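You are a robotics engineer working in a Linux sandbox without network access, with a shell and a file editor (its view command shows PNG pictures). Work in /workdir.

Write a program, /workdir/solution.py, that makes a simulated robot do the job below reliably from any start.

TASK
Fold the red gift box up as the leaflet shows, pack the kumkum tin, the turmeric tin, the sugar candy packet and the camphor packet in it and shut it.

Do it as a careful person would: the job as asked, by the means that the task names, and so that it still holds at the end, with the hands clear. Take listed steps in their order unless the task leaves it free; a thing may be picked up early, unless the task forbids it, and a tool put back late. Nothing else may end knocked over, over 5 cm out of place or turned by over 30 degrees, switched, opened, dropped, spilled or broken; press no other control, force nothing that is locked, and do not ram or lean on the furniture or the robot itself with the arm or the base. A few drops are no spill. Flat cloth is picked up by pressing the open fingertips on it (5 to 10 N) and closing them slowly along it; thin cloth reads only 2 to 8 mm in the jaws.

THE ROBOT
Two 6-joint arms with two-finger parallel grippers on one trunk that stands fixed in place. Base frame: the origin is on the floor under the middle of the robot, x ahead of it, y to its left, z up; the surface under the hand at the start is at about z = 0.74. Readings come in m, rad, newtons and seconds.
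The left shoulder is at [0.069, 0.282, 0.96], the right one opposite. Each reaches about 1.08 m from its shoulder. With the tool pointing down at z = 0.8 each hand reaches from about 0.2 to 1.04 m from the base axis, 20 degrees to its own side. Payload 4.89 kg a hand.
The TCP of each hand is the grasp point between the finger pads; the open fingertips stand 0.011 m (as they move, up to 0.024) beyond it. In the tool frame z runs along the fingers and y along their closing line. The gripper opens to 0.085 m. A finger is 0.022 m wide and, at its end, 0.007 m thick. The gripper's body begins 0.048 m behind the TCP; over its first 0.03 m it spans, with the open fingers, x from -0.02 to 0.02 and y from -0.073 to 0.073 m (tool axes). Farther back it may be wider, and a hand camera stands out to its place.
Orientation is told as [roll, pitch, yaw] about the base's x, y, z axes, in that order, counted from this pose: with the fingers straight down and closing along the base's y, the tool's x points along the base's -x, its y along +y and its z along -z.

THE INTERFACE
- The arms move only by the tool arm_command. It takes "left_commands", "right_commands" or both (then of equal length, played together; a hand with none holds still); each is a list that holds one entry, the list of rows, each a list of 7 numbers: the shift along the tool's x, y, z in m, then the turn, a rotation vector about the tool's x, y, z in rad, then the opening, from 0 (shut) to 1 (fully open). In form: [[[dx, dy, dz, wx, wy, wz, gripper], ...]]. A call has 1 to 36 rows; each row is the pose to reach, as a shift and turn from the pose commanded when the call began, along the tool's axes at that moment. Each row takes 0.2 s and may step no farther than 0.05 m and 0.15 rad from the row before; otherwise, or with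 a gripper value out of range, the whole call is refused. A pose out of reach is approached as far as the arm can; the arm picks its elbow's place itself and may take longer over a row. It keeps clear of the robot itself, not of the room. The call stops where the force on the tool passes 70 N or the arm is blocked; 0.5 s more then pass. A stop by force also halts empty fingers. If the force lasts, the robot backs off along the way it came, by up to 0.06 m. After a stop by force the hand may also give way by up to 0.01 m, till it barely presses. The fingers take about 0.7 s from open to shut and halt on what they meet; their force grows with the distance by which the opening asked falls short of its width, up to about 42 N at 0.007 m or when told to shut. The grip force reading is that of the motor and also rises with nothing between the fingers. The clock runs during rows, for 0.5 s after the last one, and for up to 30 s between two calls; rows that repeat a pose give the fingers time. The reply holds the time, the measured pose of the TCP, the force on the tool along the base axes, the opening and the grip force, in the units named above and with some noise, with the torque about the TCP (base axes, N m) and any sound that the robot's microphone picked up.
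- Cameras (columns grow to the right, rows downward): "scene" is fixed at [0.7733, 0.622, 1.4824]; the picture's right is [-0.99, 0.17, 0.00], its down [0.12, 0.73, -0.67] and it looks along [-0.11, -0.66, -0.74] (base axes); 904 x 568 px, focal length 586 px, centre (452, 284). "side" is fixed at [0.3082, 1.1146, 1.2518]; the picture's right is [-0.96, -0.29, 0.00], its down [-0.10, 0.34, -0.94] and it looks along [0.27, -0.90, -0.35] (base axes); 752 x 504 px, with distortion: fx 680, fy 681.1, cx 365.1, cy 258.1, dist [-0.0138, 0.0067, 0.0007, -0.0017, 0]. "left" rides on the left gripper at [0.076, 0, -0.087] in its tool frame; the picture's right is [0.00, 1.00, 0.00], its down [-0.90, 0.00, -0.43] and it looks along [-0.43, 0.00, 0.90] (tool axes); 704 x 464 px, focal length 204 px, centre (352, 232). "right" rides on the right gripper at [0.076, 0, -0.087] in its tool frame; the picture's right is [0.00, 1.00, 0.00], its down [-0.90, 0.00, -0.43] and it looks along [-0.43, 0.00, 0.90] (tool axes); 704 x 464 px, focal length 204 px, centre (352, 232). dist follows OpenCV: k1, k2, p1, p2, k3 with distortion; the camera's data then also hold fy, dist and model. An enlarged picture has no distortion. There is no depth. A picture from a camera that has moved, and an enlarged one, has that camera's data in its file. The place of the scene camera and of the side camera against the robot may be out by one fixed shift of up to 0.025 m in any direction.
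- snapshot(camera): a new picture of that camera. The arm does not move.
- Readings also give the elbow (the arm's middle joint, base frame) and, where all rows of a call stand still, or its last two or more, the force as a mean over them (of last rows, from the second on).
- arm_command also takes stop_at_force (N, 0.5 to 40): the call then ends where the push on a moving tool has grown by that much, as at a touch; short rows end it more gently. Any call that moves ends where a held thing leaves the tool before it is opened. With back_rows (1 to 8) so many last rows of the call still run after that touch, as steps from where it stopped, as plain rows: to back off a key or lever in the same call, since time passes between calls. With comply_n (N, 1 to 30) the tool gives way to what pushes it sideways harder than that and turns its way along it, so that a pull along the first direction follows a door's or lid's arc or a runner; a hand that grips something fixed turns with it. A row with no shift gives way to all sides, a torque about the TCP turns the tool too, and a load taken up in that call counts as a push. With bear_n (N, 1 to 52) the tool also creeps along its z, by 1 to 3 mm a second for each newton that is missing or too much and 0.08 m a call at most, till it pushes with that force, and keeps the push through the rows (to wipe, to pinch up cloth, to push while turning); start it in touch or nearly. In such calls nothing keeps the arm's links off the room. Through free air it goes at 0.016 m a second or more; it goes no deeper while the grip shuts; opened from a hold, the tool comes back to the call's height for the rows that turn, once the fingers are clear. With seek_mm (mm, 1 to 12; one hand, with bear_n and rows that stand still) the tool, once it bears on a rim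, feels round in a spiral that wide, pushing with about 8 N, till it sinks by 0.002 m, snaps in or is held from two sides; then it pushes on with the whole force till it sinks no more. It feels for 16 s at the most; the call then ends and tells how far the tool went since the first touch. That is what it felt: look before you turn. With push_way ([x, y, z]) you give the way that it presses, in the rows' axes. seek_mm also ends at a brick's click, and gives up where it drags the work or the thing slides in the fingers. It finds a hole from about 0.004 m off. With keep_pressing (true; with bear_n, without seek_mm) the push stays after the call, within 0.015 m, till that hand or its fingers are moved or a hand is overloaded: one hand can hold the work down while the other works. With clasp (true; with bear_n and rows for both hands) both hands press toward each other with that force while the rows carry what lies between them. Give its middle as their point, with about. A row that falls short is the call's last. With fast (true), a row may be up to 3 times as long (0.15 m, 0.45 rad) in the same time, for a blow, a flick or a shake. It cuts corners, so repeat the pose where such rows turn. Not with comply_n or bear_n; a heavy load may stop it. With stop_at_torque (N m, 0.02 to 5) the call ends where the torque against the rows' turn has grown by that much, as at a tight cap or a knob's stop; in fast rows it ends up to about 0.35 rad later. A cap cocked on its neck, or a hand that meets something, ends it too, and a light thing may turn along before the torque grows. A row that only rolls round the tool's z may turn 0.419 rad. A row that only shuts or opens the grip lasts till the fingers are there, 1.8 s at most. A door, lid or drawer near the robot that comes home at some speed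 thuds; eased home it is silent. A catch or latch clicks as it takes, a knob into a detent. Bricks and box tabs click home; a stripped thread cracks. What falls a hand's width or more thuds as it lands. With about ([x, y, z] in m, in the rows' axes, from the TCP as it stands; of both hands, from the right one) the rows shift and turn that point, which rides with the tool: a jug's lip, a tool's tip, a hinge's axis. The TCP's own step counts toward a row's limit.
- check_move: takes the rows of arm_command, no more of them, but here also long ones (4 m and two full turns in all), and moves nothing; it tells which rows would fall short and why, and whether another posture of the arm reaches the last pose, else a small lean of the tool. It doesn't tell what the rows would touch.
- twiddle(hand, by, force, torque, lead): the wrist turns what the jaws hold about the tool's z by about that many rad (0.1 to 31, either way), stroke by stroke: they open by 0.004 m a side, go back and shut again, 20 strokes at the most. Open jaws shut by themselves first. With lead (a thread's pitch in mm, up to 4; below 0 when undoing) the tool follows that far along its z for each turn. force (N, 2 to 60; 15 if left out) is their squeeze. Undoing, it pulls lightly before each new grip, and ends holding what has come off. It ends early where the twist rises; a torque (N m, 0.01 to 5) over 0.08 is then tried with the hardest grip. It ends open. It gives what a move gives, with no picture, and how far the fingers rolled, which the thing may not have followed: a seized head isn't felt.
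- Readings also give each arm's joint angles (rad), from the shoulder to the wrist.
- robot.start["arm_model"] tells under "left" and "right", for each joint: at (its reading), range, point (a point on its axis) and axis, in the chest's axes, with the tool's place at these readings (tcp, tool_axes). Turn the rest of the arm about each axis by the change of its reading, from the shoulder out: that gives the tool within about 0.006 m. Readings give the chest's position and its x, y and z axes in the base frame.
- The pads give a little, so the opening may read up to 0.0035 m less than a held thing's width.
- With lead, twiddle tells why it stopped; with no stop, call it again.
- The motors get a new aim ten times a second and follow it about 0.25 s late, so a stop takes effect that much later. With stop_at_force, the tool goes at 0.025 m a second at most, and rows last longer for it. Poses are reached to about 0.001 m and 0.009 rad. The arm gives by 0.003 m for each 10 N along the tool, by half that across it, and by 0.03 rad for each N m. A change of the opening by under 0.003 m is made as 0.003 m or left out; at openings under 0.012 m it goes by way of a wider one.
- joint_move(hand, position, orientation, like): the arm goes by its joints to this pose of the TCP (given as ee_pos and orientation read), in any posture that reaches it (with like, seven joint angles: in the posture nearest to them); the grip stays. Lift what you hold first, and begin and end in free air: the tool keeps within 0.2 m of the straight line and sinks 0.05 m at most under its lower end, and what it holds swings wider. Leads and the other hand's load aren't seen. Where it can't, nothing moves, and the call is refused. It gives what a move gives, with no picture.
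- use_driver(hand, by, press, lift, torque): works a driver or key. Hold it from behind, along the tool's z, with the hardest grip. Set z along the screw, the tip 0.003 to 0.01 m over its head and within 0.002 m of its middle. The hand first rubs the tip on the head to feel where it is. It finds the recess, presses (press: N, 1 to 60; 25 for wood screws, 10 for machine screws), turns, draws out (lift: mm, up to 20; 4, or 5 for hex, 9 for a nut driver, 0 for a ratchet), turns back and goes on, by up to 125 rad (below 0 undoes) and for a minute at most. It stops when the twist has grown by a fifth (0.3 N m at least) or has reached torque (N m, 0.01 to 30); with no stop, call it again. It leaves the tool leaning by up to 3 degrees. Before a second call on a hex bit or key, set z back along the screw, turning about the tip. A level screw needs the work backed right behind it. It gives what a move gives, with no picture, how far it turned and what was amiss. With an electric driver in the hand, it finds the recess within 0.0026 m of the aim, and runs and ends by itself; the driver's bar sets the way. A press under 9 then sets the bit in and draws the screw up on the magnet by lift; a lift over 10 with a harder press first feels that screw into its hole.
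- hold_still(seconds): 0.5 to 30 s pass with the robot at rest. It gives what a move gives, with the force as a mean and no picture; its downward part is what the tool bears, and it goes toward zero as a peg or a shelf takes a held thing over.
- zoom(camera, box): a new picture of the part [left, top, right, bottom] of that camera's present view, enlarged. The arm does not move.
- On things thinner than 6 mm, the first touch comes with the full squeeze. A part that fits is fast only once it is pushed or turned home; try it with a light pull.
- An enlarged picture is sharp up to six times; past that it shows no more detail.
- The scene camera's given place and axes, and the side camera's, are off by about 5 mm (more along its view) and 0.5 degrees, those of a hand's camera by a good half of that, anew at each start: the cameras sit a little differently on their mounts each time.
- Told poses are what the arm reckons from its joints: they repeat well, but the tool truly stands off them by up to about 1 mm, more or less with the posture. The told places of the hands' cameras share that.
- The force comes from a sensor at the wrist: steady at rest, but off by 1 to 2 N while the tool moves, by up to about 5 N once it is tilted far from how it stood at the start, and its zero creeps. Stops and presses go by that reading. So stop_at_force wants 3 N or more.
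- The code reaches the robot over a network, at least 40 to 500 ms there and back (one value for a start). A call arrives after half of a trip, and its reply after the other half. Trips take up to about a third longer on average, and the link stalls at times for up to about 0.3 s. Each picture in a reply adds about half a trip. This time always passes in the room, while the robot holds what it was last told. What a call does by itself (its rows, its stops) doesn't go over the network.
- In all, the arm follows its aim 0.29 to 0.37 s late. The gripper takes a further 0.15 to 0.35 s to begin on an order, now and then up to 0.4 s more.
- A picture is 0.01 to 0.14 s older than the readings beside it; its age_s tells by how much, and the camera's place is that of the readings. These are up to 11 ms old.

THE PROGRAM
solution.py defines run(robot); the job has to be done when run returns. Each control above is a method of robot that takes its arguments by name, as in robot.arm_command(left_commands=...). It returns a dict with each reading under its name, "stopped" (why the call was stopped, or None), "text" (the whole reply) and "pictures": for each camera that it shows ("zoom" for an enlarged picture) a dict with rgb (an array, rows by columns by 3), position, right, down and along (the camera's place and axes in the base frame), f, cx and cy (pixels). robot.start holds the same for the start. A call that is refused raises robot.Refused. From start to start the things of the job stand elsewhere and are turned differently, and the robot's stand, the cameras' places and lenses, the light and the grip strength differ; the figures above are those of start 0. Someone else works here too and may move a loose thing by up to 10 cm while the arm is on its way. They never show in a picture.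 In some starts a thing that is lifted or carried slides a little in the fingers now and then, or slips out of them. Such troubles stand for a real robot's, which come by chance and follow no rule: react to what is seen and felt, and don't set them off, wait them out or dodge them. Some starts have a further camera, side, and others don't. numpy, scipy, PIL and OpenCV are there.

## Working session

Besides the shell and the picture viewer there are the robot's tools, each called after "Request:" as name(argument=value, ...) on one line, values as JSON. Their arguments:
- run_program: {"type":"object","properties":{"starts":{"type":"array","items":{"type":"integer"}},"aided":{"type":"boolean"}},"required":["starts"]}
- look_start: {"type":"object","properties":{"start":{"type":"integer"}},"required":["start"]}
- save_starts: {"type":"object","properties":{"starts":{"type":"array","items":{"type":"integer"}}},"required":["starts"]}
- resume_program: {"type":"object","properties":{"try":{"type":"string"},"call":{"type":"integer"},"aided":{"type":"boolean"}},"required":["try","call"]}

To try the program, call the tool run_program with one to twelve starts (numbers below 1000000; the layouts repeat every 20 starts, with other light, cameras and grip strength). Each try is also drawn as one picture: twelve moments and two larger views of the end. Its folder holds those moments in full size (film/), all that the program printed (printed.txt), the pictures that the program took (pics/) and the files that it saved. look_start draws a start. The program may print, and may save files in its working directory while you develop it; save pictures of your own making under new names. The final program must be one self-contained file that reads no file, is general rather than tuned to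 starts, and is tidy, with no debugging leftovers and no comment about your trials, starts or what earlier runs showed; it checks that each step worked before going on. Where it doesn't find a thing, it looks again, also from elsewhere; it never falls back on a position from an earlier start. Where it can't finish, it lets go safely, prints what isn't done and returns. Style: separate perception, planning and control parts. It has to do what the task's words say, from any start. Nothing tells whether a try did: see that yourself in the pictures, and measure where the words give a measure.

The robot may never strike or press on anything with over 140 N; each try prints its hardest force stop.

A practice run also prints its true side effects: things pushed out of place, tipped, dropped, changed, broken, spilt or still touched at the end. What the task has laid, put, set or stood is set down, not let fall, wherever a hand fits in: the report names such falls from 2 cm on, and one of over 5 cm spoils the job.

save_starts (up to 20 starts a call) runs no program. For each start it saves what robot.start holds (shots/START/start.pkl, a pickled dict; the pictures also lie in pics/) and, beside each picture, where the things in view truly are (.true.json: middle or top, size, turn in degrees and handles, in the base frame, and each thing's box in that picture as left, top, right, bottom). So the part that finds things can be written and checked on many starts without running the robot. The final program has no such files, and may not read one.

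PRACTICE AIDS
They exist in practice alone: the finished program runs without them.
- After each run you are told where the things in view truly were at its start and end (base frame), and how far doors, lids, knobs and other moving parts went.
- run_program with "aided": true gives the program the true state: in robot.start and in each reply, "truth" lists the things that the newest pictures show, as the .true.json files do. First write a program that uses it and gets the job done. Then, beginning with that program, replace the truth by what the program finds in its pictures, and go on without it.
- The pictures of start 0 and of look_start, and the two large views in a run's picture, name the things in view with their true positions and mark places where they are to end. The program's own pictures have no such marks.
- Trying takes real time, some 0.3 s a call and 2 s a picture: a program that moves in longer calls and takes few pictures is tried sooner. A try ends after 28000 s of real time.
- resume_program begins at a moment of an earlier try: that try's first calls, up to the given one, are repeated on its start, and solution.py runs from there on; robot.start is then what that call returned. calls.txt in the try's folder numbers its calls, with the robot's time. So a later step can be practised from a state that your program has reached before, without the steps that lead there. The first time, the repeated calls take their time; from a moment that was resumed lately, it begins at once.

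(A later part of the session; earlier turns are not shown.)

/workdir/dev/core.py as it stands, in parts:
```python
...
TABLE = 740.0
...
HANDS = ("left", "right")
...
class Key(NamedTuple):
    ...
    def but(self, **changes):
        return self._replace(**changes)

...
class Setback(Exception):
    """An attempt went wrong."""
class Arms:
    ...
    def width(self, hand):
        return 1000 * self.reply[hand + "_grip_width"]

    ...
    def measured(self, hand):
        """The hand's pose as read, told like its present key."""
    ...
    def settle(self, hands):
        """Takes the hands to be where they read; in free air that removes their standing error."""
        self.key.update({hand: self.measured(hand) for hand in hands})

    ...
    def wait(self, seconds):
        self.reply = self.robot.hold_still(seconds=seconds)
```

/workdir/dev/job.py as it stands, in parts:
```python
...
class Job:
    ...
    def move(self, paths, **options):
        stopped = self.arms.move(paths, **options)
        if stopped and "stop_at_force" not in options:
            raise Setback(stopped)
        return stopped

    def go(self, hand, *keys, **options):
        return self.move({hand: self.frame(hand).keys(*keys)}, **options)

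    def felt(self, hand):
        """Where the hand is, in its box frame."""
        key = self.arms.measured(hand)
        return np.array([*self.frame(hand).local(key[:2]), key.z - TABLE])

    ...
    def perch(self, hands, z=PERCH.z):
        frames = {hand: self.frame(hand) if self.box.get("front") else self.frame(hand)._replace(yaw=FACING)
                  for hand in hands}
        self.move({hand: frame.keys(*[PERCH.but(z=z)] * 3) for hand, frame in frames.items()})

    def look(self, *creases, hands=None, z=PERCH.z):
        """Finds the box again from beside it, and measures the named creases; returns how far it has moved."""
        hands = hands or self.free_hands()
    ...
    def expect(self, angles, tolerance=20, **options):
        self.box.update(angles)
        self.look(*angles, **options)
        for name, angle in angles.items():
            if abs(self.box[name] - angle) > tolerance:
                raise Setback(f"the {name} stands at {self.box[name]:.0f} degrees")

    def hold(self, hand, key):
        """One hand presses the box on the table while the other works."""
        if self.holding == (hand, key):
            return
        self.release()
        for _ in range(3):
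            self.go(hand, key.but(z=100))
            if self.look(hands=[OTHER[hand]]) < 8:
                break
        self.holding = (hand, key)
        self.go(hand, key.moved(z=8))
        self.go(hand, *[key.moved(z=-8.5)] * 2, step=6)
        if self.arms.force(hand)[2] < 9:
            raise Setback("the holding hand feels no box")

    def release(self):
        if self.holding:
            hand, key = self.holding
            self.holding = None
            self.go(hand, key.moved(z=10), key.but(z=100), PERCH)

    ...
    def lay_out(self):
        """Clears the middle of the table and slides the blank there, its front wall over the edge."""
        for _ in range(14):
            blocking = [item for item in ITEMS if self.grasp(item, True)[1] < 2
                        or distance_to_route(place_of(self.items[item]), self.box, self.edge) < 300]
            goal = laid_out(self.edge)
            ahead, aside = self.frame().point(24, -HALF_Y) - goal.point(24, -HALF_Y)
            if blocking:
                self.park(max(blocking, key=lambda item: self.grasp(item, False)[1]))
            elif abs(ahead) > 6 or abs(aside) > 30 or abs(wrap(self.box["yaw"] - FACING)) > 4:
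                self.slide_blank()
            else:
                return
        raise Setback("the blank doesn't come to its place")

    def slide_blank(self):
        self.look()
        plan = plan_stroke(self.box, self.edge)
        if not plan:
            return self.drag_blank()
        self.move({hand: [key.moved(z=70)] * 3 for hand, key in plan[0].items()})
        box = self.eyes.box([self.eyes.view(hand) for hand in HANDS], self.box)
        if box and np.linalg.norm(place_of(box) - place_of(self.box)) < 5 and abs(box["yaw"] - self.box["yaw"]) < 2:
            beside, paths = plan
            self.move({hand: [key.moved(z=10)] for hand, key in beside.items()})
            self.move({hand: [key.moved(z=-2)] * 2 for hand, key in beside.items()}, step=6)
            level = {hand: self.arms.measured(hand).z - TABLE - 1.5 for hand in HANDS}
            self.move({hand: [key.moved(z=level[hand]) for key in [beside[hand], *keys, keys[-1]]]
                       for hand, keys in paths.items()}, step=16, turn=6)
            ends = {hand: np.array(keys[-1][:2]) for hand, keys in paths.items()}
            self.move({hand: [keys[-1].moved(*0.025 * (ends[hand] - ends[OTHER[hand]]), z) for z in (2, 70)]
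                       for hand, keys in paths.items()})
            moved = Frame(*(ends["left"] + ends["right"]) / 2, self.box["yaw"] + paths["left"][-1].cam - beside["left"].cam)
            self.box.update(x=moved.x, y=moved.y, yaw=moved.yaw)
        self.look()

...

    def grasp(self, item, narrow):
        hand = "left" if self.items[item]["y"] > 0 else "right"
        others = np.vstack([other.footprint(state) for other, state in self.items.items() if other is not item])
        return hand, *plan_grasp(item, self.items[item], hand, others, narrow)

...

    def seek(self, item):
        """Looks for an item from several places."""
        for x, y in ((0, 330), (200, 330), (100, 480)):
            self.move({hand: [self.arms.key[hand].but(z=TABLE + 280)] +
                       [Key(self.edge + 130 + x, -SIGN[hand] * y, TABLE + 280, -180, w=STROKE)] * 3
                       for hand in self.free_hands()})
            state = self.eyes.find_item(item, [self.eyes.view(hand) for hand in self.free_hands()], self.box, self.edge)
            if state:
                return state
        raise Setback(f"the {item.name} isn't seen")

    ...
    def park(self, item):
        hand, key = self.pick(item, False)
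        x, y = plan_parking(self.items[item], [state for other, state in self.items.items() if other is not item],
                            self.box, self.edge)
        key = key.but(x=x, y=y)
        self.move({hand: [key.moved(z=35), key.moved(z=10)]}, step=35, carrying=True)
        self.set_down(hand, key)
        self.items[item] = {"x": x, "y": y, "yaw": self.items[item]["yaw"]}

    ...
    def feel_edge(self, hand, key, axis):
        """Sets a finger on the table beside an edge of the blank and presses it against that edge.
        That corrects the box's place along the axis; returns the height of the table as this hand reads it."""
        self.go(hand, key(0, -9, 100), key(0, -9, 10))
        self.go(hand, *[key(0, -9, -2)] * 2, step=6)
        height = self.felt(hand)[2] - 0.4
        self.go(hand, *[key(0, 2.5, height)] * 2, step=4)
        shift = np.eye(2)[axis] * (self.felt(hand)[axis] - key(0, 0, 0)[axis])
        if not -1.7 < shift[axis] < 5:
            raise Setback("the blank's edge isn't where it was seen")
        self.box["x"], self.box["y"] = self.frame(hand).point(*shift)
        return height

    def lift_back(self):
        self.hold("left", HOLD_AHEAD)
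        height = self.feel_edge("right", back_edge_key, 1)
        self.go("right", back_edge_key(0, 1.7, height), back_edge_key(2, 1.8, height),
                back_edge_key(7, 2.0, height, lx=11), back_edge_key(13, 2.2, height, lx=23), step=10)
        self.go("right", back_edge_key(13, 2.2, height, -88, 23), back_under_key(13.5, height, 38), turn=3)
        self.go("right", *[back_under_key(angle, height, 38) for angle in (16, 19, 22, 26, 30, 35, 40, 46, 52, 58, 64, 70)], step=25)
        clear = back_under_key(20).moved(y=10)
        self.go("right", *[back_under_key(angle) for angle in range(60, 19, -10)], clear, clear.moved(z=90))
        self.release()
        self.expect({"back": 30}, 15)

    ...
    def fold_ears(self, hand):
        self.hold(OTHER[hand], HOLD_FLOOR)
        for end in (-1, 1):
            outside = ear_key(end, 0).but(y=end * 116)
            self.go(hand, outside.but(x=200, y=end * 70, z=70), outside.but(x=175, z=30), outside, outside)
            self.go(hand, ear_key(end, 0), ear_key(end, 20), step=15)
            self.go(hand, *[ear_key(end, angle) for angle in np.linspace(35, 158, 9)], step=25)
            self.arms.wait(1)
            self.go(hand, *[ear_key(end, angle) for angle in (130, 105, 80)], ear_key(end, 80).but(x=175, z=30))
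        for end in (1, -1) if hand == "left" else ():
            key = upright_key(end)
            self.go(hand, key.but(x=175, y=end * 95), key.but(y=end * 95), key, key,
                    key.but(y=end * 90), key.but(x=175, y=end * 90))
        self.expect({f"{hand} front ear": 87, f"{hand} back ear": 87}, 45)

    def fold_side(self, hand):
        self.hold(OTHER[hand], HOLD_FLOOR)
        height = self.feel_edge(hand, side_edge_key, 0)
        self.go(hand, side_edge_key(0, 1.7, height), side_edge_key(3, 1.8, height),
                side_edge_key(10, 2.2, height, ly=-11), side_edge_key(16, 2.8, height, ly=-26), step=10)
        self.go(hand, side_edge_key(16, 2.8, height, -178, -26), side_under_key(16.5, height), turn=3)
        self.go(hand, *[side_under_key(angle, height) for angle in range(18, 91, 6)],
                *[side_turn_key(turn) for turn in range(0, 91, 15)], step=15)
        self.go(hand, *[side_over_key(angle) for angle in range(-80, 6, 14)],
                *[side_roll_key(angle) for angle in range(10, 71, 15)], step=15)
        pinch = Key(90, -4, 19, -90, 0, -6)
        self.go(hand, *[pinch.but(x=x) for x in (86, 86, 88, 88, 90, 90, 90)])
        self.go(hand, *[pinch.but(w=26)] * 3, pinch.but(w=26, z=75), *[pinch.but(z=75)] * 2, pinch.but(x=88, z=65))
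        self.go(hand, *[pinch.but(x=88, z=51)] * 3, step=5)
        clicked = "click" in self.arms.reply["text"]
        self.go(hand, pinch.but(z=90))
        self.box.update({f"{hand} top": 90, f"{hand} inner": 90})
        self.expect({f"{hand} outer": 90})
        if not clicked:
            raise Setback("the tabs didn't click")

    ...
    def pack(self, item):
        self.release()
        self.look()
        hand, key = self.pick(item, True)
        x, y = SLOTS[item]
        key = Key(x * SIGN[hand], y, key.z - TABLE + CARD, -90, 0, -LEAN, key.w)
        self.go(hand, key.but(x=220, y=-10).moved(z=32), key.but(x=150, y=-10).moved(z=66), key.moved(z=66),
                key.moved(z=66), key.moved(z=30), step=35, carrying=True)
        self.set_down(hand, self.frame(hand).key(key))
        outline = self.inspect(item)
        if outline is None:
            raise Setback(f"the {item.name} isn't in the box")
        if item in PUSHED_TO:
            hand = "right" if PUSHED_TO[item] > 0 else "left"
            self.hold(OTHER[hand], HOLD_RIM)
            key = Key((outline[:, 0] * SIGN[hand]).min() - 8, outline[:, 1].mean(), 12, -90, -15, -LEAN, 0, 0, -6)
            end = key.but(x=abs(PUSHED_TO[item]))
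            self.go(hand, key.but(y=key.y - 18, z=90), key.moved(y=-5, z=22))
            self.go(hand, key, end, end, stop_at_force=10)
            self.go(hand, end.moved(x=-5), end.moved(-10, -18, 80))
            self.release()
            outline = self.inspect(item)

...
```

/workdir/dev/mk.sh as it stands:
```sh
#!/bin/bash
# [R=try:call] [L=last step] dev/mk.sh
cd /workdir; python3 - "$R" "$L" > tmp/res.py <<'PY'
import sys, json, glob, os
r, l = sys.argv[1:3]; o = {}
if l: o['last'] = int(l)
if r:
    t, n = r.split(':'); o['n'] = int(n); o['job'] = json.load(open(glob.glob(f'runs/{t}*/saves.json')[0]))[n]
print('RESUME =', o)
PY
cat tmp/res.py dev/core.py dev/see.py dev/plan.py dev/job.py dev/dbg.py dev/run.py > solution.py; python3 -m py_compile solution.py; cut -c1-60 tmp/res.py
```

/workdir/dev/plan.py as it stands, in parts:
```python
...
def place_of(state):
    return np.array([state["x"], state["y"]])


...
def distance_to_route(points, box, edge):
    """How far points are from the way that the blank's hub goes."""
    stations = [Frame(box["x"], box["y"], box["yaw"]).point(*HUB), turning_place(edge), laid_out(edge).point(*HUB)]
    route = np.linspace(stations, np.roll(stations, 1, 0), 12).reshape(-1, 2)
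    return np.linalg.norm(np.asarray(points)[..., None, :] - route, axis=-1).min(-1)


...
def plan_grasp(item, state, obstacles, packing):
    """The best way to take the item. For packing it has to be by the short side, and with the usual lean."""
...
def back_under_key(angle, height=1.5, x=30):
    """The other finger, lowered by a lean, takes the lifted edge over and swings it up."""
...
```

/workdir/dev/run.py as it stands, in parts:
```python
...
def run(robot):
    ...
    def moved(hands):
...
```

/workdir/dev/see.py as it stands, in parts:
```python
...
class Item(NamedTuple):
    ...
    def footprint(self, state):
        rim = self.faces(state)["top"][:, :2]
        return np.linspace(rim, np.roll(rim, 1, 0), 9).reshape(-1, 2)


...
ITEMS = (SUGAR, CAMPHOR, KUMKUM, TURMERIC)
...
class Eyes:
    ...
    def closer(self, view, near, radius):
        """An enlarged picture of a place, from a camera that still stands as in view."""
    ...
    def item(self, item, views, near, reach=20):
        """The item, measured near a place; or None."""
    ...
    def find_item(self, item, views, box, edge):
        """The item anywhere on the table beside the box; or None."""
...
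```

```bash
cd /workdir && python3 - <<'E'
def sub(old, new, path='dev/job.py'):
    s=open(path).read(); assert s.count(old)==1, (s.count(old), old); open(path,'w').write(s.replace(old,new))
sub('''    def felt(self, hand):''','''    def approach(self, hand, *keys):
        """Goes through free air to where a fine move begins."""
        self.go(hand, *keys, keys[-1])
        self.arms.settle([hand])

    def felt(self, hand):''')
sub('''for hand, frame in frames.items()})

''','''for hand, frame in frames.items()})
        self.arms.settle(hands)

''')
sub('''        self.go(hand, key.moved(z=8))
''','''        self.approach(hand, key.moved(z=8))
''')
sub('''            blocking = [item for item in ITEMS if self.grasp(item, True)[1] < 2
                        or distance_to_route(place_of(self.items[item]), self.box, self.edge) < 300]
''','''            blocking = [item for item, state in self.items.items()
                        if distance_to_route(place_of(state), self.box, self.edge) < 300 or abs(state["y"]) < 280]
''')
sub('''self.park(max(blocking, key=lambda item: self.grasp(item, False)[1]))''','''self.park(min(blocking, key=lambda item: self.grasp(item, False).cost))''')
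sub('''            self.move({hand: [key.moved(z=10)] for hand, key in beside.items()})
            self.move({hand: [key.moved(z=-2)] * 2 for hand, key in beside.items()}, step=6)
            level = {hand: self.arms.measured(hand).z - TABLE - 1.5 for hand in HANDS}
            self.move({hand: [key.moved(z=level[hand]) for key in [beside[hand], *keys, keys[-1]]]
                       for hand, keys in paths.items()}, step=16, turn=6)
''','''            self.move({hand: [key.moved(z=10)] * 2 for hand, key in beside.items()})
            self.arms.settle(HANDS)
            self.move({hand: [key.moved(z=-1.5)] * 2 for hand, key in beside.items()}, step=6)
            level = {hand: self.arms.measured(hand).z - TABLE + 0.3 for hand in HANDS}
            self.move({hand: [key.moved(z=level[hand]) for key in [beside[hand], *keys, keys[-1]]]
                       for hand, keys in paths.items()}, step=10, turn=4)
''')
s=open('dev/job.py').read()
a=s.index('    def grasp(self'); b=s.index('    def seek(self')
s=s[:a]+'''    def grasp(self, item, packing):
        others = np.vstack([other.footprint(state) for other, state in self.items.items() if other is not item])
        return plan_grasp(item, self.items[item], others, packing)

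    def pick(self, item, packing):
        """Takes the item and lifts it; returns the grasp, or None if it can't be taken as packing needs it."""
        for _ in range(5):
            rough = self.grasp(item, packing)
            if packing and not rough.possible:
                return None
            hand = rough.hand
            self.move({hand: [rough.key.moved(z=95)] * 2})
            self.arms.settle([hand])
            view = self.eyes.view(hand)
            state = self.eyes.item(item, [self.eyes.closer(view, self.items[item], 70)], self.items[item])
            if not state:
                self.items[item] = self.eyes.find_item(item, [view], self.box, self.edge) or self.seek(item)
                continue
            self.items[item] = state
            grasp = self.grasp(item, packing)
            if grasp.hand != hand or abs(grasp.key.cam - rough.key.cam) > 45 or math.dist(grasp.key[:2], rough.key[:2]) > 25:
                continue
            self.move({hand: [grasp.key.moved(z=28)]})
            if not self.move({hand: [grasp.key]}, stop_at_force=8):
                key = grasp.key.but(w=grasp.size - 6)
                self.move({hand: [key] * 5})
                if self.gripping(grasp):
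                    self.move({hand: [key.moved(z=35)]}, step=15, carrying=True)
                    return grasp._replace(key=key)
                self.move({hand: [grasp.key] * 4})
            self.move({hand: [grasp.key.moved(z=95)]})
        raise Setback(f"the {item.name} can't be gripped")

    def gripping(self, grasp):
        return abs(self.arms.width(grasp.hand) - grasp.size + 1) < 3.5

'''+s[b:]
open('dev/job.py','w').write(s)
sub('''        hand, key = self.pick(item, False)
''','''        _, hand, key, *_ = self.pick(item, False)
''')
sub('''        hand, key = self.pick(item, True)
''','''        grasp = self.pick(item, True)
        if not grasp:
            self.park(item)
            grasp = self.pick(item, True)
        _, hand, key, *_ = grasp
''')
sub('''        self.go(hand, key(0, -9, 100), key(0, -9, 10))
''','''        self.approach(hand, key(0, -9, 100), key(0, -9, 10))
''')
sub('''for angle in (16, 19, 22, 26, 30, 35, 40, 46, 52, 58, 64, 70)], step=25)
        clear = back_under_key(20).moved(y=10)
        self.go("right", *[back_under_key(angle) for angle in range(60, 19, -10)], clear, clear.moved(z=90))
        self.release()
        self.expect({"back": 30}, 15)''','''for angle in (16, 19, 22, 26, 30, 35, *range(40, 95, 6))], step=25)
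        clear = back_under_key(30).moved(y=10)
        self.go("right", *[back_under_key(angle) for angle in range(80, 29, -10)], clear, clear.moved(z=90))
        self.release()
        self.expect({"back": 38}, 18)''')
sub('''        self.go(hand, *[pinch.but(x=x) for x in (86, 86, 88, 88, 90, 90, 90)])
''','''        self.go(hand, *[pinch.but(x=x) for x in (86, 86, 88, 88, 90, 90, 90)])
        for _ in range(4):
            if self.arms.width(hand) > 12.5:
                self.arms.wait(1)
''')
sub('''            self.go(hand, outside.but(x=200, y=end * 70, z=70), outside.but(x=175, z=30), outside, outside)''','''            self.approach(hand, outside.but(x=200, y=end * 70, z=70), outside.but(x=175, z=30), outside)''')
sub('''w{A.width(h):.1f}\'''','''w{A.width(h):.1f}/{A.reply[h + "_gripper_force"]:.0f}\'''','dev/run.py')
E
dev/mk.sh
```

```text
RESUME = {}
```

Request:
run_program(starts=[0,12,7,19,4,9], aided=true)

```text
start 0: the program ran to its end; ended at 234 s after 112 calls; force stops 0; side effects: gift box is still touched; picture: runs/045_start0/film.png
truly, at the start (base frame, m): red gift box middle [0.721, 0.127, 0.741], turned 147.0 degrees; kumkum tin middle [0.549, 0.358, 0.752], turned -55.0 degrees; red gift box inside top [0.718, 0.124, 0.743], turned 147.0 degrees; turmeric tin middle [0.774, 0.337, 0.752], turned -82.0 degrees; sugar candy packet middle [0.494, -0.334, 0.752], turned 161.0 degrees; camphor packet middle [0.541, -0.21, 0.751], turned -175.0 degrees; red gift box right front ear middle [0.669, 0.258, 0.741], turned to -0.0 degrees (shut 90.0, open 0.0); red gift box right inner wall middle [0.567, 0.225, 0.741], turned to 0.0 degrees (shut 90.0, open 0.0); red gift box right wall top middle [0.593, 0.209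, 0.741], turned to 0.0 degrees (shut 90.0, open 0.0); red gift box right outer wall middle [0.619, 0.192, 0.741], turned to -0.0 degrees (shut 90.0, open 0.0); red gift box tuck flap middle [0.588, -0.08, 0.741], turned to -0.0 degrees (shut 90.0, open 0.0); red gift box left lid wing middle [0.716, -0.069, 0.741], turned to 0.0 degrees (shut 90.0, open 0.0); red gift box front wall middle [0.766, 0.197, 0.741], turned to 0.0 degrees (shut 90.0, open 0.0); red gift box right back ear middle [0.579, 0.119, 0.741], turned to 0.0 degrees (shut 90.0, open 0.0); red gift box lid middle [0.631, -0.013, 0.741], turned to -0.0 degrees (shut 90.0, open 0.0); red gift box left back ear middle [0.772, -0.005, 0.741], turned to 0.0 degrees (shut 90.0, open 0.0)
truly, at the end (base frame, m): red gift box middle [0.517, -0.003, 0.741], turned -91.0 degrees; kumkum tin middle [0.549, 0.358, 0.752], turned -55.0 degrees; red gift box inside top [0.521, -0.003, 0.743], turned -91.0 degrees; turmeric tin middle [0.756, 0.421, 0.752], turned -82.0 degrees; sugar candy packet middle [0.494, -0.334, 0.752], turned 161.0 degrees; camphor packet middle [0.614, -0.34, 0.751], turned -175.0 degrees; red gift box front wall middle [0.459, -0.003, 0.769], turned to 86.7 degrees (shut 90.0, open 0.0); red gift box back wall middle [0.573, -0.004, 0.769], turned to 92.1 degrees (shut 90.0, open 0.0); red gift box right inner wall middle [0.515, -0.186, 0.742], turned to -0.0 degrees (shut 90.0, open 0.0); red gift box left outer wall middle [0.519, 0.118, 0.742], turned to 0.0 degrees (shut 90.0, open 0.0); red gift box right wall top middle [0.515, -0.155, 0.742], turned to 0.0 degrees (shut 90.0, open 0.0); red gift box left front ear middle [0.446, 0.107, 0.767], turned to -37.5 degrees (shut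 90.0, open 0.0); red gift box left back ear middle [0.588, 0.107, 0.768], turned to -32.5 degrees (shut 90.0, open 0.0); red gift box lid middle [0.569, -0.004, 0.851], turned to 0.2 degrees (shut 90.0, open 0.0); red gift box right back ear middle [0.585, -0.115, 0.768], turned to -32.5 degrees (shut 90.0, open 0.0); red gift box right outer wall middle [0.516, -0.124, 0.742], turned to 0.3 degrees (shut 90.0, open 0.0)
truly, parts that move: red gift box right front ear turns from 90 (shut) to 0 (open) degrees: -0 at the start, -69.2 to 156 on the way, 86.3 at the end; red gift box right inner wall turns from 90 (shut) to 0 (open) degrees: 0 at the start, 0 to 0 on the way, -0 at the end; red gift box right wall top turns from 90 (shut) to 0 (open) degrees: 0 at the start, 0 to 0 on the way, 0 at the end; red gift box right outer wall turns from 90 (shut) to 0 (open) degrees: -0 at the start, -0 to 0.3 on the way, 0.3 at the end; red gift box tuck flap turns from 90 (shut) to 0 (open) degrees: -0 at the start, -0 to 3.5 on the way, 0.9 at the end; red gift box left lid wing turns from 90 (shut) to 0 (open) degrees: 0 at the start, 0 to 0 on the way, 0 at the end; red gift box front wall turns from 90 (shut) to 0 (open) degrees: 0 at the start, 0 to 158 on the way, 86.7 at the end; red gift box right back ear turns from 90 (shut) to 0 (open) degrees: 0 at the start, -67.6 to 0.3 on the way, -32.5 at the end
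SETBACK 6 fold the right ears stopped in row 4 (right hand): the arm was blocked; the commanded pose is now the measured one

start 12: the program ran to its end; ended at 118 s after 65 calls; force stops 1, the hardest at 70 N; side effects: gift box is still touched; gift box front is still touched; picture: runs/045_start12/film.png
truly, at the start (base frame, m): red gift box middle [0.714, 0.033, 0.741], turned 64.0 degrees; kumkum tin middle [0.961, 0.236, 0.752], turned -112.0 degrees; red gift box inside top [0.71, 0.035, 0.743], turned 64.0 degrees; turmeric tin middle [0.683, 0.284, 0.752], turned -8.0 degrees; sugar candy packet middle [0.879, -0.391, 0.752], turned -152.0 degrees; camphor packet middle [0.653, -0.37, 0.751], turned 19.0 degrees; red gift box right lid wing middle [0.608, 0.199, 0.741], turned to 0.0 degrees (shut 90.0, open 0.0); red gift box right back ear middle [0.69, 0.173, 0.741], turned to 0.0 degrees (shut 90.0, open 0.0); red gift box lid middle [0.564, 0.107, 0.741], turned to -0.0 degrees (shut 90.0, open 0.0); red gift box tuck flap middle [0.494, 0.142, 0.741], turned to -0.0 degrees (shut 90.0, open 0.0); red gift box back wall middle [0.638, 0.071, 0.741], turned to -0.0 degrees (shut 90.0, open 0.0); red gift box right wall top middle [0.781, 0.169, 0.741], turned to 0.0 degrees (shut 90.0, open 0.0); red gift box right inner wall middle [0.794, 0.197, 0.741], turned to 0.0 degrees (shut 90.0, open 0.0); red gift box right outer wall middle [0.767, 0.142, 0.741], turned to -0.0 degrees (shut 90.0, open 0.0); red gift box left lid wing middle [0.518, 0.016, 0.741], turned to 0.0 degrees (shut 90.0, open 0.0); red gift box right front ear middle [0.838, 0.1, 0.741], turned to -0.0 degrees (shut 90.0, open 0.0)
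truly, at the end (base frame, m): red gift box middle [0.622, 0.0, 0.741], turned -90.0 degrees; kumkum tin middle [0.855, 0.34, 0.752], turned -112.0 degrees; red gift box inside top [0.626, 0.0, 0.743], turned -90.0 degrees; turmeric tin middle [0.685, 0.39, 0.752], turned -8.0 degrees; sugar candy packet middle [0.879, -0.391, 0.752], turned -152.0 degrees; camphor packet middle [0.653, -0.37, 0.751], turned 19.0 degrees; red gift box front wall middle [0.585, 0.0, 0.761], turned to 135.3 degrees (shut 90.0, open 0.0); red gift box back wall middle [0.706, 0.0, 0.742], turned to 0.1 degrees (shut 90.0, open 0.0); red gift box right front ear middle [0.583, -0.115, 0.761], turned to -3.5 degrees (shut 90.0, open 0.0); red gift box left outer wall middle [0.621, 0.121, 0.742], turned to 0.2 degrees (shut 90.0, open 0.0); red gift box left front ear middle [0.582, 0.114, 0.761], turned to -3.5 degrees (shut 90.0, open 0.0); red gift box right outer wall middle [0.622, -0.121, 0.742], turned to 0.3 degrees (shut 90.0, open 0.0); red gift box left back ear middle [0.704, 0.115, 0.742], turned to 0.4 degrees (shut 90.0, open 0.0); red gift box left wall top middle [0.621, 0.152, 0.742], turned to 0.1 degrees (shut 90.0, open 0.0); red gift box right wall top middle [0.623, -0.152, 0.742], turned to 0.0 degrees (shut 90.0, open 0.0); red gift box right back ear middle [0.705, -0.115, 0.742], turned to 0.7 degrees (shut 90.0, open 0.0)
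truly, parts that move: red gift box right lid wing turns from 90 (shut) to 0 (open) degrees: 0 at the start, 0 to 0 on the way, 0 at the end; red gift box right back ear turns from 90 (shut) to 0 (open) degrees: 0 at the start, 0 to 0.7 on the way, 0.7 at the end; red gift box lid turns from 90 (shut) to 0 (open) degrees: -0 at the start, -0 to 0.1 on the way, 0.1 at the end; red gift box tuck flap turns from 90 (shut) to 0 (open) degrees: -0 at the start, -0 to -0 on the way, -0 at the end; red gift box back wall turns from 90 (shut) to 0 (open) degrees: -0 at the start, -0.1 to 0.2 on the way, 0.1 at the end; red gift box right wall top turns from 90 (shut) to 0 (open) degrees: 0 at the start, 0 to 0.1 on the way, 0 at the end; red gift box right inner wall turns from 90 (shut) to 0 (open) degrees: 0 at the start, 0 to 0 on the way, 0 at the end; red gift box right outer wall turns from 90 (shut) to 0 (open) degrees: -0 at the start, -0 to 0.4 on the way, 0.3 at the end
SETBACK 2 fold the front wall stopped in row 5 (left hand): the force on the tool passed its limit at 70 N (the readings are from after the stop); the commanded pose is now the measured one

start 7: the program ran to its end; ended at 543 s after 321 calls; force stops 0; side effects: gift box right side is still touched; gift box right roll is still touched; picture: runs/045_start7/film.png
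truly, at the start (base frame, m): red gift box middle [0.515, -0.124, 0.741], turned -135.0 degrees; kumkum tin middle [0.736, 0.232, 0.752], turned 122.0 degrees; red gift box inside top [0.518, -0.127, 0.743], turned -135.0 degrees; turmeric tin middle [0.658, 0.36, 0.752], turned 105.0 degrees; sugar candy packet middle [0.523, -0.383, 0.752], turned 142.0 degrees; camphor packet middle [0.624, -0.425, 0.751], turned 100.0 degrees; red gift box right lid wing middle [0.56, -0.315, 0.741], turned to 0.0 degrees (shut 90.0, open 0.0); red gift box right back ear middle [0.491, -0.263, 0.741], turned to 0.0 degrees (shut 90.0, open 0.0); red gift box lid middle [0.632, -0.242, 0.741], turned to -0.0 degrees (shut 90.0, open 0.0); red gift box back wall middle [0.574, -0.184, 0.741], turned to -0.0 degrees (shut 90.0, open 0.0); red gift box left front ear middle [0.538, 0.016, 0.741], turned to -0.0 degrees (shut 90.0, open 0.0); red gift box tuck flap middle [0.687, -0.298, 0.741], turned to -0.0 degrees (shut 90.0, open 0.0); red gift box right outer wall middle [0.429, -0.209, 0.741], turned to -0.0 degrees (shut 90.0, open 0.0); red gift box right wall top middle [0.407, -0.23, 0.741], turned to 0.0 degrees (shut 90.0, open 0.0); red gift box right inner wall middle [0.385, -0.252, 0.741], turned to 0.0 degrees (shut 90.0, open 0.0); red gift box left inner wall middle [0.644, 0.004, 0.741], turned to 0.0 degrees (shut 90.0, open 0.0)
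truly, at the end (base frame, m): red gift box middle [0.529, 0.001, 0.741], turned -87.0 degrees; kumkum tin middle [0.505, 0.004, 0.755], turned 135.0 degrees; red gift box inside top [0.533, 0.001, 0.743], turned -87.0 degrees; turmeric tin middle [0.556, 0.006, 0.755], turned 119.0 degrees; sugar candy packet middle [0.529, -0.057, 0.755], turned -179.0 degrees; camphor packet middle [0.523, 0.062, 0.754], turned -175.0 degrees; red gift box right wall top middle [0.534, -0.089, 0.796], turned to 92.8 degrees (shut 90.0, open 0.0); red gift box right outer wall middle [0.534, -0.092, 0.769], turned to 90.2 degrees (shut 90.0, open 0.0); red gift box right inner wall middle [0.533, -0.085, 0.769], turned to 86.5 degrees (shut 90.0, open 0.0); red gift box right front ear middle [0.502, -0.091, 0.768], turned to 89.7 degrees (shut 90.0, open 0.0); red gift box right back ear middle [0.566, -0.087, 0.768], turned to 89.7 degrees (shut 90.0, open 0.0); red gift box right lid wing middle [0.594, -0.098, 0.853], turned to -1.5 degrees (shut 90.0, open 0.0); red gift box front wall middle [0.472, -0.002, 0.769], turned to 89.5 degrees (shut 90.0, open 0.0); red gift box back wall middle [0.586, 0.004, 0.769], turned to 89.3 degrees (shut 90.0, open 0.0); red gift box lid middle [0.588, 0.004, 0.851], turned to -1.4 degrees (shut 90.0, open 0.0); red gift box tuck flap middle [0.59, 0.004, 0.93], turned to 0.7 degrees (shut 90.0, open 0.0)
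truly, parts that move: red gift box right lid wing turns from 90 (shut) to 0 (open) degrees: 0 at the start, -4.1 to 0 on the way, -1.5 at the end; red gift box right back ear turns from 90 (shut) to 0 (open) degrees: 0 at the start, -63.7 to 155.4 on the way, 89.7 at the end; red gift box lid turns from 90 (shut) to 0 (open) degrees: -0 at the start, -9.8 to 13.5 on the way, -1.4 at the end; red gift box back wall turns from 90 (shut) to 0 (open) degrees: -0 at the start, -0 to 158.1 on the way, 89.3 at the end; red gift box left front ear turns from 90 (shut) to 0 (open) degrees: -0 at the start, -70.9 to 156.8 on the way, 89.5 at the end; red gift box tuck flap turns from 90 (shut) to 0 (open) degrees: -0 at the start, -0 to 3.7 on the way, 0.7 at the end; red gift box right outer wall turns from 90 (shut) to 0 (open) degrees: -0 at the start, -0.1 to 90.4 on the way, 90.2 at the end; red gift box right wall top turns from 90 (shut) to 0 (open) degrees: 0 at the start, 0 to 98.9 on the way, 92.8 at the end
SETBACK 14 fold the left wing the left wing stands at 156 degrees

start 19: the program ran to its end; ended at 464 s after 213 calls; force stops 0; side effects: none; picture: runs/045_start19/film.png
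truly, at the start (base frame, m): red gift box middle [0.545, -0.045, 0.741], turned -82.0 degrees; kumkum tin middle [0.494, 0.258, 0.752], turned -173.0 degrees; red gift box inside top [0.549, -0.044, 0.743], turned -82.0 degrees; turmeric tin middle [0.793, 0.18, 0.752], turned -133.0 degrees; sugar candy packet middle [0.529, -0.378, 0.752], turned -49.0 degrees; camphor packet middle [0.72, -0.213, 0.751], turned 140.0 degrees; red gift box right inner wall middle [0.571, -0.225, 0.741], turned to 0.0 degrees (shut 90.0, open 0.0); red gift box right wall top middle [0.567, -0.195, 0.741], turned to 0.0 degrees (shut 90.0, open 0.0); red gift box right outer wall middle [0.562, -0.165, 0.741], turned to -0.0 degrees (shut 90.0, open 0.0); red gift box right front ear middle [0.48, -0.17, 0.741], turned to -0.0 degrees (shut 90.0, open 0.0); red gift box right back ear middle [0.643, -0.147, 0.741], turned to 0.0 degrees (shut 90.0, open 0.0); red gift box left inner wall middle [0.52, 0.135, 0.741], turned to 0.0 degrees (shut 90.0, open 0.0); red gift box front wall middle [0.462, -0.057, 0.741], turned to 0.0 degrees (shut 90.0, open 0.0); red gift box left back ear middle [0.611, 0.08, 0.741], turned to 0.0 degrees (shut 90.0, open 0.0); red gift box left lid wing middle [0.697, 0.08, 0.741], turned to 0.0 degrees (shut 90.0, open 0.0); red gift box left wall top middle [0.524, 0.105, 0.741], turned to 0.0 degrees (shut 90.0, open 0.0)
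truly, at the end (base frame, m): red gift box middle [0.525, -0.004, 0.741], turned -90.0 degrees; kumkum tin middle [0.497, 0.33, 0.752], turned -172.0 degrees; red gift box inside top [0.529, -0.004, 0.743], turned -90.0 degrees; turmeric tin middle [0.758, 0.33, 0.752], turned -133.0 degrees; sugar candy packet middle [0.52, -0.028, 0.755], turned 0.0 degrees; camphor packet middle [0.685, -0.359, 0.751], turned 146.0 degrees; red gift box right lid wing middle [0.582, -0.106, 0.853], turned to -0.0 degrees (shut 90.0, open 0.0); red gift box left lid wing middle [0.582, 0.098, 0.853], turned to 0.0 degrees (shut 90.0, open 0.0); red gift box right wall top middle [0.525, -0.094, 0.796], turned to 93.3 degrees (shut 90.0, open 0.0); red gift box left wall top middle [0.524, 0.086, 0.797], turned to 89.5 degrees (shut 90.0, open 0.0); red gift box right front ear middle [0.493, -0.094, 0.768], turned to 89.5 degrees (shut 90.0, open 0.0); red gift box right outer wall middle [0.525, -0.097, 0.769], turned to 89.5 degrees (shut 90.0, open 0.0); red gift box left front ear middle [0.492, 0.086, 0.768], turned to 89.5 degrees (shut 90.0, open 0.0); red gift box left outer wall middle [0.524, 0.09, 0.769], turned to 89.5 degrees (shut 90.0, open 0.0); red gift box right inner wall middle [0.525, -0.09, 0.769], turned to 86.0 degrees (shut 90.0, open 0.0); red gift box left inner wall middle [0.524, 0.083, 0.77], turned to 89.7 degrees (shut 90.0, open 0.0)
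truly, parts that move: red gift box right inner wall turns from 90 (shut) to 0 (open) degrees: 0 at the start, 0 to 109.6 on the way, 86 at the end; red gift box right wall top turns from 90 (shut) to 0 (open) degrees: 0 at the start, 0 to 99 on the way, 93.3 at the end; red gift box right outer wall turns from 90 (shut) to 0 (open) degrees: -0 at the start, -0 to 90.4 on the way, 89.5 at the end; red gift box right front ear turns from 90 (shut) to 0 (open) degrees: -0 at the start, -72.1 to 155.1 on the way, 89.5 at the end; red gift box right back ear turns from 90 (shut) to 0 (open) degrees: 0 at the start, -72.5 to 159.3 on the way, 89.5 at the end; red gift box left inner wall turns from 90 (shut) to 0 (open) degrees: 0 at the start, 0 to 108.9 on the way, 89.7 at the end; red gift box front wall turns from 90 (shut) to 0 (open) degrees: 0 at the start, 0 to 159 on the way, 89.3 at the end; red gift box left back ear turns from 90 (shut) to 0 (open) degrees: 0 at the start, -72.5 to 152.3 on the way, 89.5 at the end
SETBACK 10 pack the sugar candy packet the sugar candy packet isn't in the box

start 4: the program ran to its end; ended at 126 s after 73 calls; force stops 0; side effects: gift box is still touched; picture: runs/045_start4/film.png
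truly, at the start (base frame, m): red gift box middle [0.469, 0.005, 0.741], turned -150.0 degrees; kumkum tin middle [0.441, 0.202, 0.752], turned 140.0 degrees; red gift box inside top [0.471, 0.001, 0.743], turned -150.0 degrees; turmeric tin middle [0.637, 0.31, 0.752], turned -128.0 degrees; sugar candy packet middle [0.407, -0.306, 0.752], turned 128.0 degrees; camphor packet middle [0.528, -0.343, 0.751], turned -78.0 degrees; red gift box tuck flap middle [0.592, -0.207, 0.741], turned to -0.0 degrees (shut 90.0, open 0.0); red gift box lid middle [0.553, -0.139, 0.741], turned to -0.0 degrees (shut 90.0, open 0.0); red gift box right lid wing middle [0.465, -0.191, 0.741], turned to 0.0 degrees (shut 90.0, open 0.0); red gift box left lid wing middle [0.641, -0.089, 0.741], turned to 0.0 degrees (shut 90.0, open 0.0); red gift box back wall middle [0.511, -0.068, 0.741], turned to -0.0 degrees (shut 90.0, open 0.0); red gift box left front ear middle [0.527, 0.134, 0.741], turned to -0.0 degrees (shut 90.0, open 0.0); red gift box right back ear middle [0.411, -0.124, 0.741], turned to 0.0 degrees (shut 90.0, open 0.0); red gift box left back ear middle [0.61, -0.009, 0.741], turned to 0.0 degrees (shut 90.0, open 0.0); red gift box left inner wall middle [0.627, 0.096, 0.741], turned to 0.0 degrees (shut 90.0, open 0.0); red gift box left wall top middle [0.601, 0.081, 0.741], turned to 0.0 degrees (shut 90.0, open 0.0)
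truly, at the end (base frame, m): red gift box middle [0.419, 0.0, 0.741], turned -89.0 degrees; kumkum tin middle [0.517, 0.341, 0.752], turned 139.0 degrees; red gift box inside top [0.423, 0.0, 0.743], turned -89.0 degrees; turmeric tin middle [0.637, 0.31, 0.752], turned -128.0 degrees; sugar candy packet middle [0.408, -0.36, 0.752], turned 127.0 degrees; camphor packet middle [0.528, -0.343, 0.751], turned -78.0 degrees; red gift box front wall middle [0.336, -0.001, 0.741], turned to 0.0 degrees (shut 90.0, open 0.0); red gift box back wall middle [0.503, 0.001, 0.741], turned to 0.0 degrees (shut 90.0, open 0.0); red gift box left outer wall middle [0.418, 0.121, 0.741], turned to 0.0 degrees (shut 90.0, open 0.0); red gift box right front ear middle [0.338, -0.116, 0.742], turned to 0.1 degrees (shut 90.0, open 0.0); red gift box left back ear middle [0.5, 0.116, 0.742], turned to 0.1 degrees (shut 90.0, open 0.0); red gift box left wall top middle [0.417, 0.152, 0.742], turned to 0.0 degrees (shut 90.0, open 0.0); red gift box left front ear middle [0.335, 0.114, 0.742], turned to 0.2 degrees (shut 90.0, open 0.0); red gift box right outer wall middle [0.421, -0.121, 0.741], turned to 0.0 degrees (shut 90.0, open 0.0); red gift box right back ear middle [0.504, -0.113, 0.742], turned to 0.5 degrees (shut 90.0, open 0.0); red gift box lid middle [0.586, 0.003, 0.742], turned to -0.0 degrees (shut 90.0, open 0.0)
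truly, parts that move: red gift box tuck flap turns from 90 (shut) to 0 (open) degrees: -0 at the start, -0 to -0 on the way, -0 at the end; red gift box lid turns from 90 (shut) to 0 (open) degrees: -0 at the start, -0 to -0 on the way, -0 at the end; red gift box right lid wing turns from 90 (shut) to 0 (open) degrees: 0 at the start, 0 to 0.1 on the way, 0.1 at the end; red gift box left lid wing turns from 90 (shut) to 0 (open) degrees: 0 at the start, 0 to 0 on the way, 0 at the end; red gift box back wall turns from 90 (shut) to 0 (open) degrees: -0 at the start, -0 to -0 on the way, 0 at the end; red gift box left front ear turns from 90 (shut) to 0 (open) degrees: -0 at the start, -0 to 0.2 on the way, 0.2 at the end; red gift box right back ear turns from 90 (shut) to 0 (open) degrees: 0 at the start, -0.1 to 0.8 on the way, 0.5 at the end; red gift box left back ear turns from 90 (shut) to 0 (open) degrees: 0 at the start, 0 to 0.1 on the way, 0.1 at the end
SETBACK 2 fold the front wall the table is in the way under the front wall

start 9: the program ran to its end; ended at 56 s after 47 calls; force stops 0; side effects: none; picture: runs/045_start9/film.png
truly, at the start (base frame, m): red gift box middle [0.628, 0.026, 0.741], turned 122.0 degrees; kumkum tin middle [0.527, 0.471, 0.752], turned 159.0 degrees; red gift box inside top [0.625, 0.024, 0.743], turned 122.0 degrees; turmeric tin middle [0.779, 0.201, 0.752], turned -133.0 degrees; sugar candy packet middle [0.461, -0.217, 0.752], turned 33.0 degrees; camphor packet middle [0.743, -0.274, 0.751], turned 173.0 degrees; red gift box right inner wall middle [0.531, 0.18, 0.741], turned to 0.0 degrees (shut 90.0, open 0.0); red gift box right wall top middle [0.547, 0.154, 0.741], turned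 to 0.0 degrees (shut 90.0, open 0.0); red gift box right front ear middle [0.637, 0.167, 0.741], turned to -0.0 degrees (shut 90.0, open 0.0); red gift box right outer wall middle [0.564, 0.128, 0.741], turned to -0.0 degrees (shut 90.0, open 0.0); red gift box left lid wing middle [0.542, -0.15, 0.741], turned to 0.0 degrees (shut 90.0, open 0.0); red gift box right back ear middle [0.497, 0.078, 0.741], turned to 0.0 degrees (shut 90.0, open 0.0); red gift box left back ear middle [0.62, -0.115, 0.741], turned to 0.0 degrees (shut 90.0, open 0.0); red gift box tuck flap middle [0.421, -0.105, 0.741], turned to -0.0 degrees (shut 90.0, open 0.0); red gift box lid middle [0.488, -0.063, 0.741], turned to -0.0 degrees (shut 90.0, open 0.0); red gift box front wall middle [0.699, 0.071, 0.741], turned to 0.0 degrees (shut 90.0, open 0.0)
truly, at the end (base frame, m): red gift box middle [0.628, 0.026, 0.741], turned 122.0 degrees; kumkum tin middle [0.527, 0.471, 0.752], turned 159.0 degrees; red gift box inside top [0.625, 0.024, 0.743], turned 122.0 degrees; turmeric tin middle [0.705, 0.33, 0.752], turned -133.0 degrees; sugar candy packet middle [0.461, -0.217, 0.752], turned 33.0 degrees; camphor packet middle [0.743, -0.274, 0.751], turned 173.0 degrees; red gift box right inner wall middle [0.531, 0.18, 0.741], turned to 0.0 degrees (shut 90.0, open 0.0); red gift box right wall top middle [0.547, 0.154, 0.741], turned to 0.0 degrees (shut 90.0, open 0.0); red gift box left lid wing middle [0.542, -0.15, 0.741], turned to 0.0 degrees (shut 90.0, open 0.0); red gift box right front ear middle [0.637, 0.167, 0.741], turned to -0.0 degrees (shut 90.0, open 0.0); red gift box right outer wall middle [0.564, 0.128, 0.741], turned to -0.0 degrees (shut 90.0, open 0.0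); red gift box tuck flap middle [0.421, -0.105, 0.741], turned to -0.0 degrees (shut 90.0, open 0.0); red gift box left back ear middle [0.62, -0.115, 0.741], turned to 0.0 degrees (shut 90.0, open 0.0); red gift box right back ear middle [0.497, 0.078, 0.741], turned to 0.0 degrees (shut 90.0, open 0.0); red gift box lid middle [0.488, -0.063, 0.741], turned to -0.0 degrees (shut 90.0, open 0.0); red gift box left inner wall middle [0.726, -0.128, 0.741], turned to 0.0 degrees (shut 90.0, open 0.0)
truly, parts that move: red gift box right inner wall turns from 90 (shut) to 0 (open) degrees: 0 at the start, 0 to 0 on the way, 0 at the end; red gift box right wall top turns from 90 (shut) to 0 (open) degrees: 0 at the start, 0 to 0 on the way, 0 at the end; red gift box right front ear turns from 90 (shut) to 0 (open) degrees: -0 at the start, -0 to -0 on the way, -0 at the end; red gift box right outer wall turns from 90 (shut) to 0 (open) degrees: -0 at the start, -0 to -0 on the way, -0 at the end; red gift box left lid wing turns from 90 (shut) to 0 (open) degrees: 0 at the start, 0 to 0 on the way, 0 at the end; red gift box right back ear turns from 90 (shut) to 0 (open) degrees: 0 at the start, 0 to 0 on the way, 0 at the end; red gift box left back ear turns from 90 (shut) to 0 (open) degrees: 0 at the start, 0 to 0 on the way, 0 at the end; red gift box tuck flap turns from 90 (shut) to 0 (open) degrees: -0 at the start, -0 to -0 on the way, -0 at the end
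SETBACK 1 lay the blank out the sugar candy packet can't be gripped
```

```bash
cd /workdir; echo S0; tail -12 runs/045_start0/log.txt | cut -c1-200; echo S12; tail -9 runs/045_start12/log.txt | cut -c1-200; echo S4; grep -E "find_blank|table_edge" runs/045_start4/log.txt;  tail -8 runs/045_start4/log.txt | cut -c1-200; echo S9; tail -22 runs/045_start9/log.txt | cut -c1-160
```

```text
S0
  [102] move 214s l:[-47.8  -5.7  99.5] e0.8 F[-0.7 -0.7  0.4] w0.0/33 red(517,-3,742,-91,0) b=92
  [103] move 215s r:[199.9 -44.5 171. ] e1.1 F[ 0.4 -0.1  0. ] w0.0/30 
  [104] box r 0.83 err [-0.  -0.3] 0.3 f=84(81) b=91(92) lid=3(0)
  [105] move 218s l:[-48.   -5.8  11. ] e0.8 F[-0.3  0.4  0.1] w0.0/34 
  [106] move 219s l:[-47.9  -4.6   2.3] e7.8 F[-2.5 -4.6 19.2] w0.0/32 red(517,-3,741,-91,0) 
  [107] move 223s r:[ 118.2 -117.6   17.6] e1.7 F[ 1.4  1.2 -0.3] w0.0/30 
  [108] move 225s r:[120.7 -58.6  16.5] e1.2 F[-0.   0.5 -0.7] w0.0/30 rfe=22 f=86
  [109] move 228s r:[ 60.5 -30.4  16.7] e0.7 F[ 1.6  2.4 -0.1] w0.0/30 rfe=156 f=87
  [110] wait 230s r:[ 60.5 -30.4  16.8] e0.6 F[1.1 2.5 0.1] w0.0/31 
  [111] move 233s r:[174.8 -27.   29.3] e1.8 F[-0.   1.4  0.1] w0.0/30 rfe=86
  [112] move 234s r:[188.1  28.4  51.9] e0.0 F[ 0.6  1.9 -0.9] w0.0/30  STOP stopped in row 4 (right hand): the arm was blocked
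SETBACK stopped in row 4 (right hand): the arm was blocked; the commanded pose is now the measured one
S12
  [58] move 102s r:[200.8 -41.8 169.5] e1.0 F[ 0.2  0.  -0.2] w0.0/32 
  [59] box r 0.86 err [0.  1.6] 0.2 
  [60] move 104s l:[-9.1 14.8 12. ] e1.4 F[-0.4 -1.6  1.4] w0.0/33 
  [61] move 106s l:[-9.4 14.9  0.5] e6.1 F[-0.2 -6.4 14.1] w0.0/33 red(616,0,741,-91,0) 
  [62] move 108s r:[  24.5 -123.3   11.5] e0.8 F[ 2.  -1.3  0.3] w0.0/32 
  [63] move 111s r:[  24.4 -107.   -18.5] e0.9 F[ 1.9 -1.5  0. ] w0.0/32 
  [64] move 117s r:[ 24.4 -26.4  32.5] e1.8 F[ 0.7 -7.5  2.7] w0.0/31 red(618,0,741,-90,0) rfe=-2 lfe=-2 f=136
  [65] move 118s r:[ 24.2 -22.9  32.4] e0.0 F[ 1.9 -2.3  3.7] w0.0/32 red(622,0,741,-90,0) rfe=-4 lfe=-4 STOP stopped in row 5 (left hand): the force on the too
SETBACK stopped in row 5 (left hand): the force on the tool passed its limit at 70 N (the readings are from after the stop); the commanded pose is now the measured one
S4
  [6] find_blank err [-1.   1.1] 0.0
  [6] table_edge 328.3
  [67] move 116s l:[ -9.6  15.3 101.1] e1.2 F[ 0.5 -0.3  0.5] w0.0/31 
  [68] move 117s r:[199.2 -48.1 170.3] e0.5 F[0.1 0.2 0.1] w0.0/31 
  [69] box r 0.80 err [-0.2  1.8] -0.4 
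  [70] move 120s l:[-10.   15.1  11.9] e1.0 F[-0.2 -0.2  0.9] w0.0/32 
  [71] move 121s l:[-9.7 15.5  0.6] e6.1 F[-1.1 -4.9 19.7] w0.0/32 red(419,0,741,-89,0) 
  [72] move 124s r:[  24.2 -124.9   13.2] e1.9 F[ 0.4  0.4 -0.3] w0.0/31 
  [73] move 125s r:[  23.6 -125.3    4.1] e0.0 F[ 0.7  0.9 -1.2] w0.0/31  STOP right hand out of reach, approached as far as the 
SETBACK the table is in the way under the front wall
S9
  [29] find_item sug err [-0.1  1.5] -1
  [30] move 40s r:[-114.6  270.3  106.1] e0.3 F[-0.2 -0.1  0.3] w64.1/0 
  [32] item 0.24 sug None
  [32] item 0.39 sug None
  [32] find_item sug None
  [33] move 44s l:[321.6 -57.3 278.6] e2.4 F[-0.3 -0.5 -0.1] w85.3/0 r:[-236.4  293.2  279.4] e1.0 F[-0.1  0.4  0.2] w85.3/0 
  [35] item 0.78 sug err [-0.2  1.4] -1
  [35] find_item sug err [-0.2  1.4] -1
  [36] move 46s r:[-114.3  270.5  106. ] e0.4 F[-0.3  0.6  0.4] w64.4/0 
  [38] item 0.24 sug None
  [38] item 0.37 sug None
  [38] find_item sug None
  [39] move 50s l:[321.6 -57.3 278.7] e2.3 F[-0.2 -0.2  0.4] w85.3/0 r:[-236.5  294.2  280.1] e1.1 F[-0.1  0.6  0.1] w85.3/0 
  [41] item 0.80 sug err [-0.1  1.6] -1
  [41] find_item sug err [-0.1  1.6] -1
  [42] move 52s r:[-115.4  270.5  106. ] e0.8 F[-0.1  0.3  0.1] w64.1/0 
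  [44] item 0.22 sug None
  [44] find_item sug None
  [45] move 56s l:[321.7 -57.2 278.6] e2.4 F[-0.5  0.   0.1] w85.3/0 r:[-236.3  293.4  279.4] e0.9 F[-0.2  0.5 -0.1] w85.3/0 
  [47] item 0.80 sug err [0.1 1.5] -1
  [47] find_item sug err [0.1 1.5] -1
SETBACK the sugar candy packet can't be gripped
```

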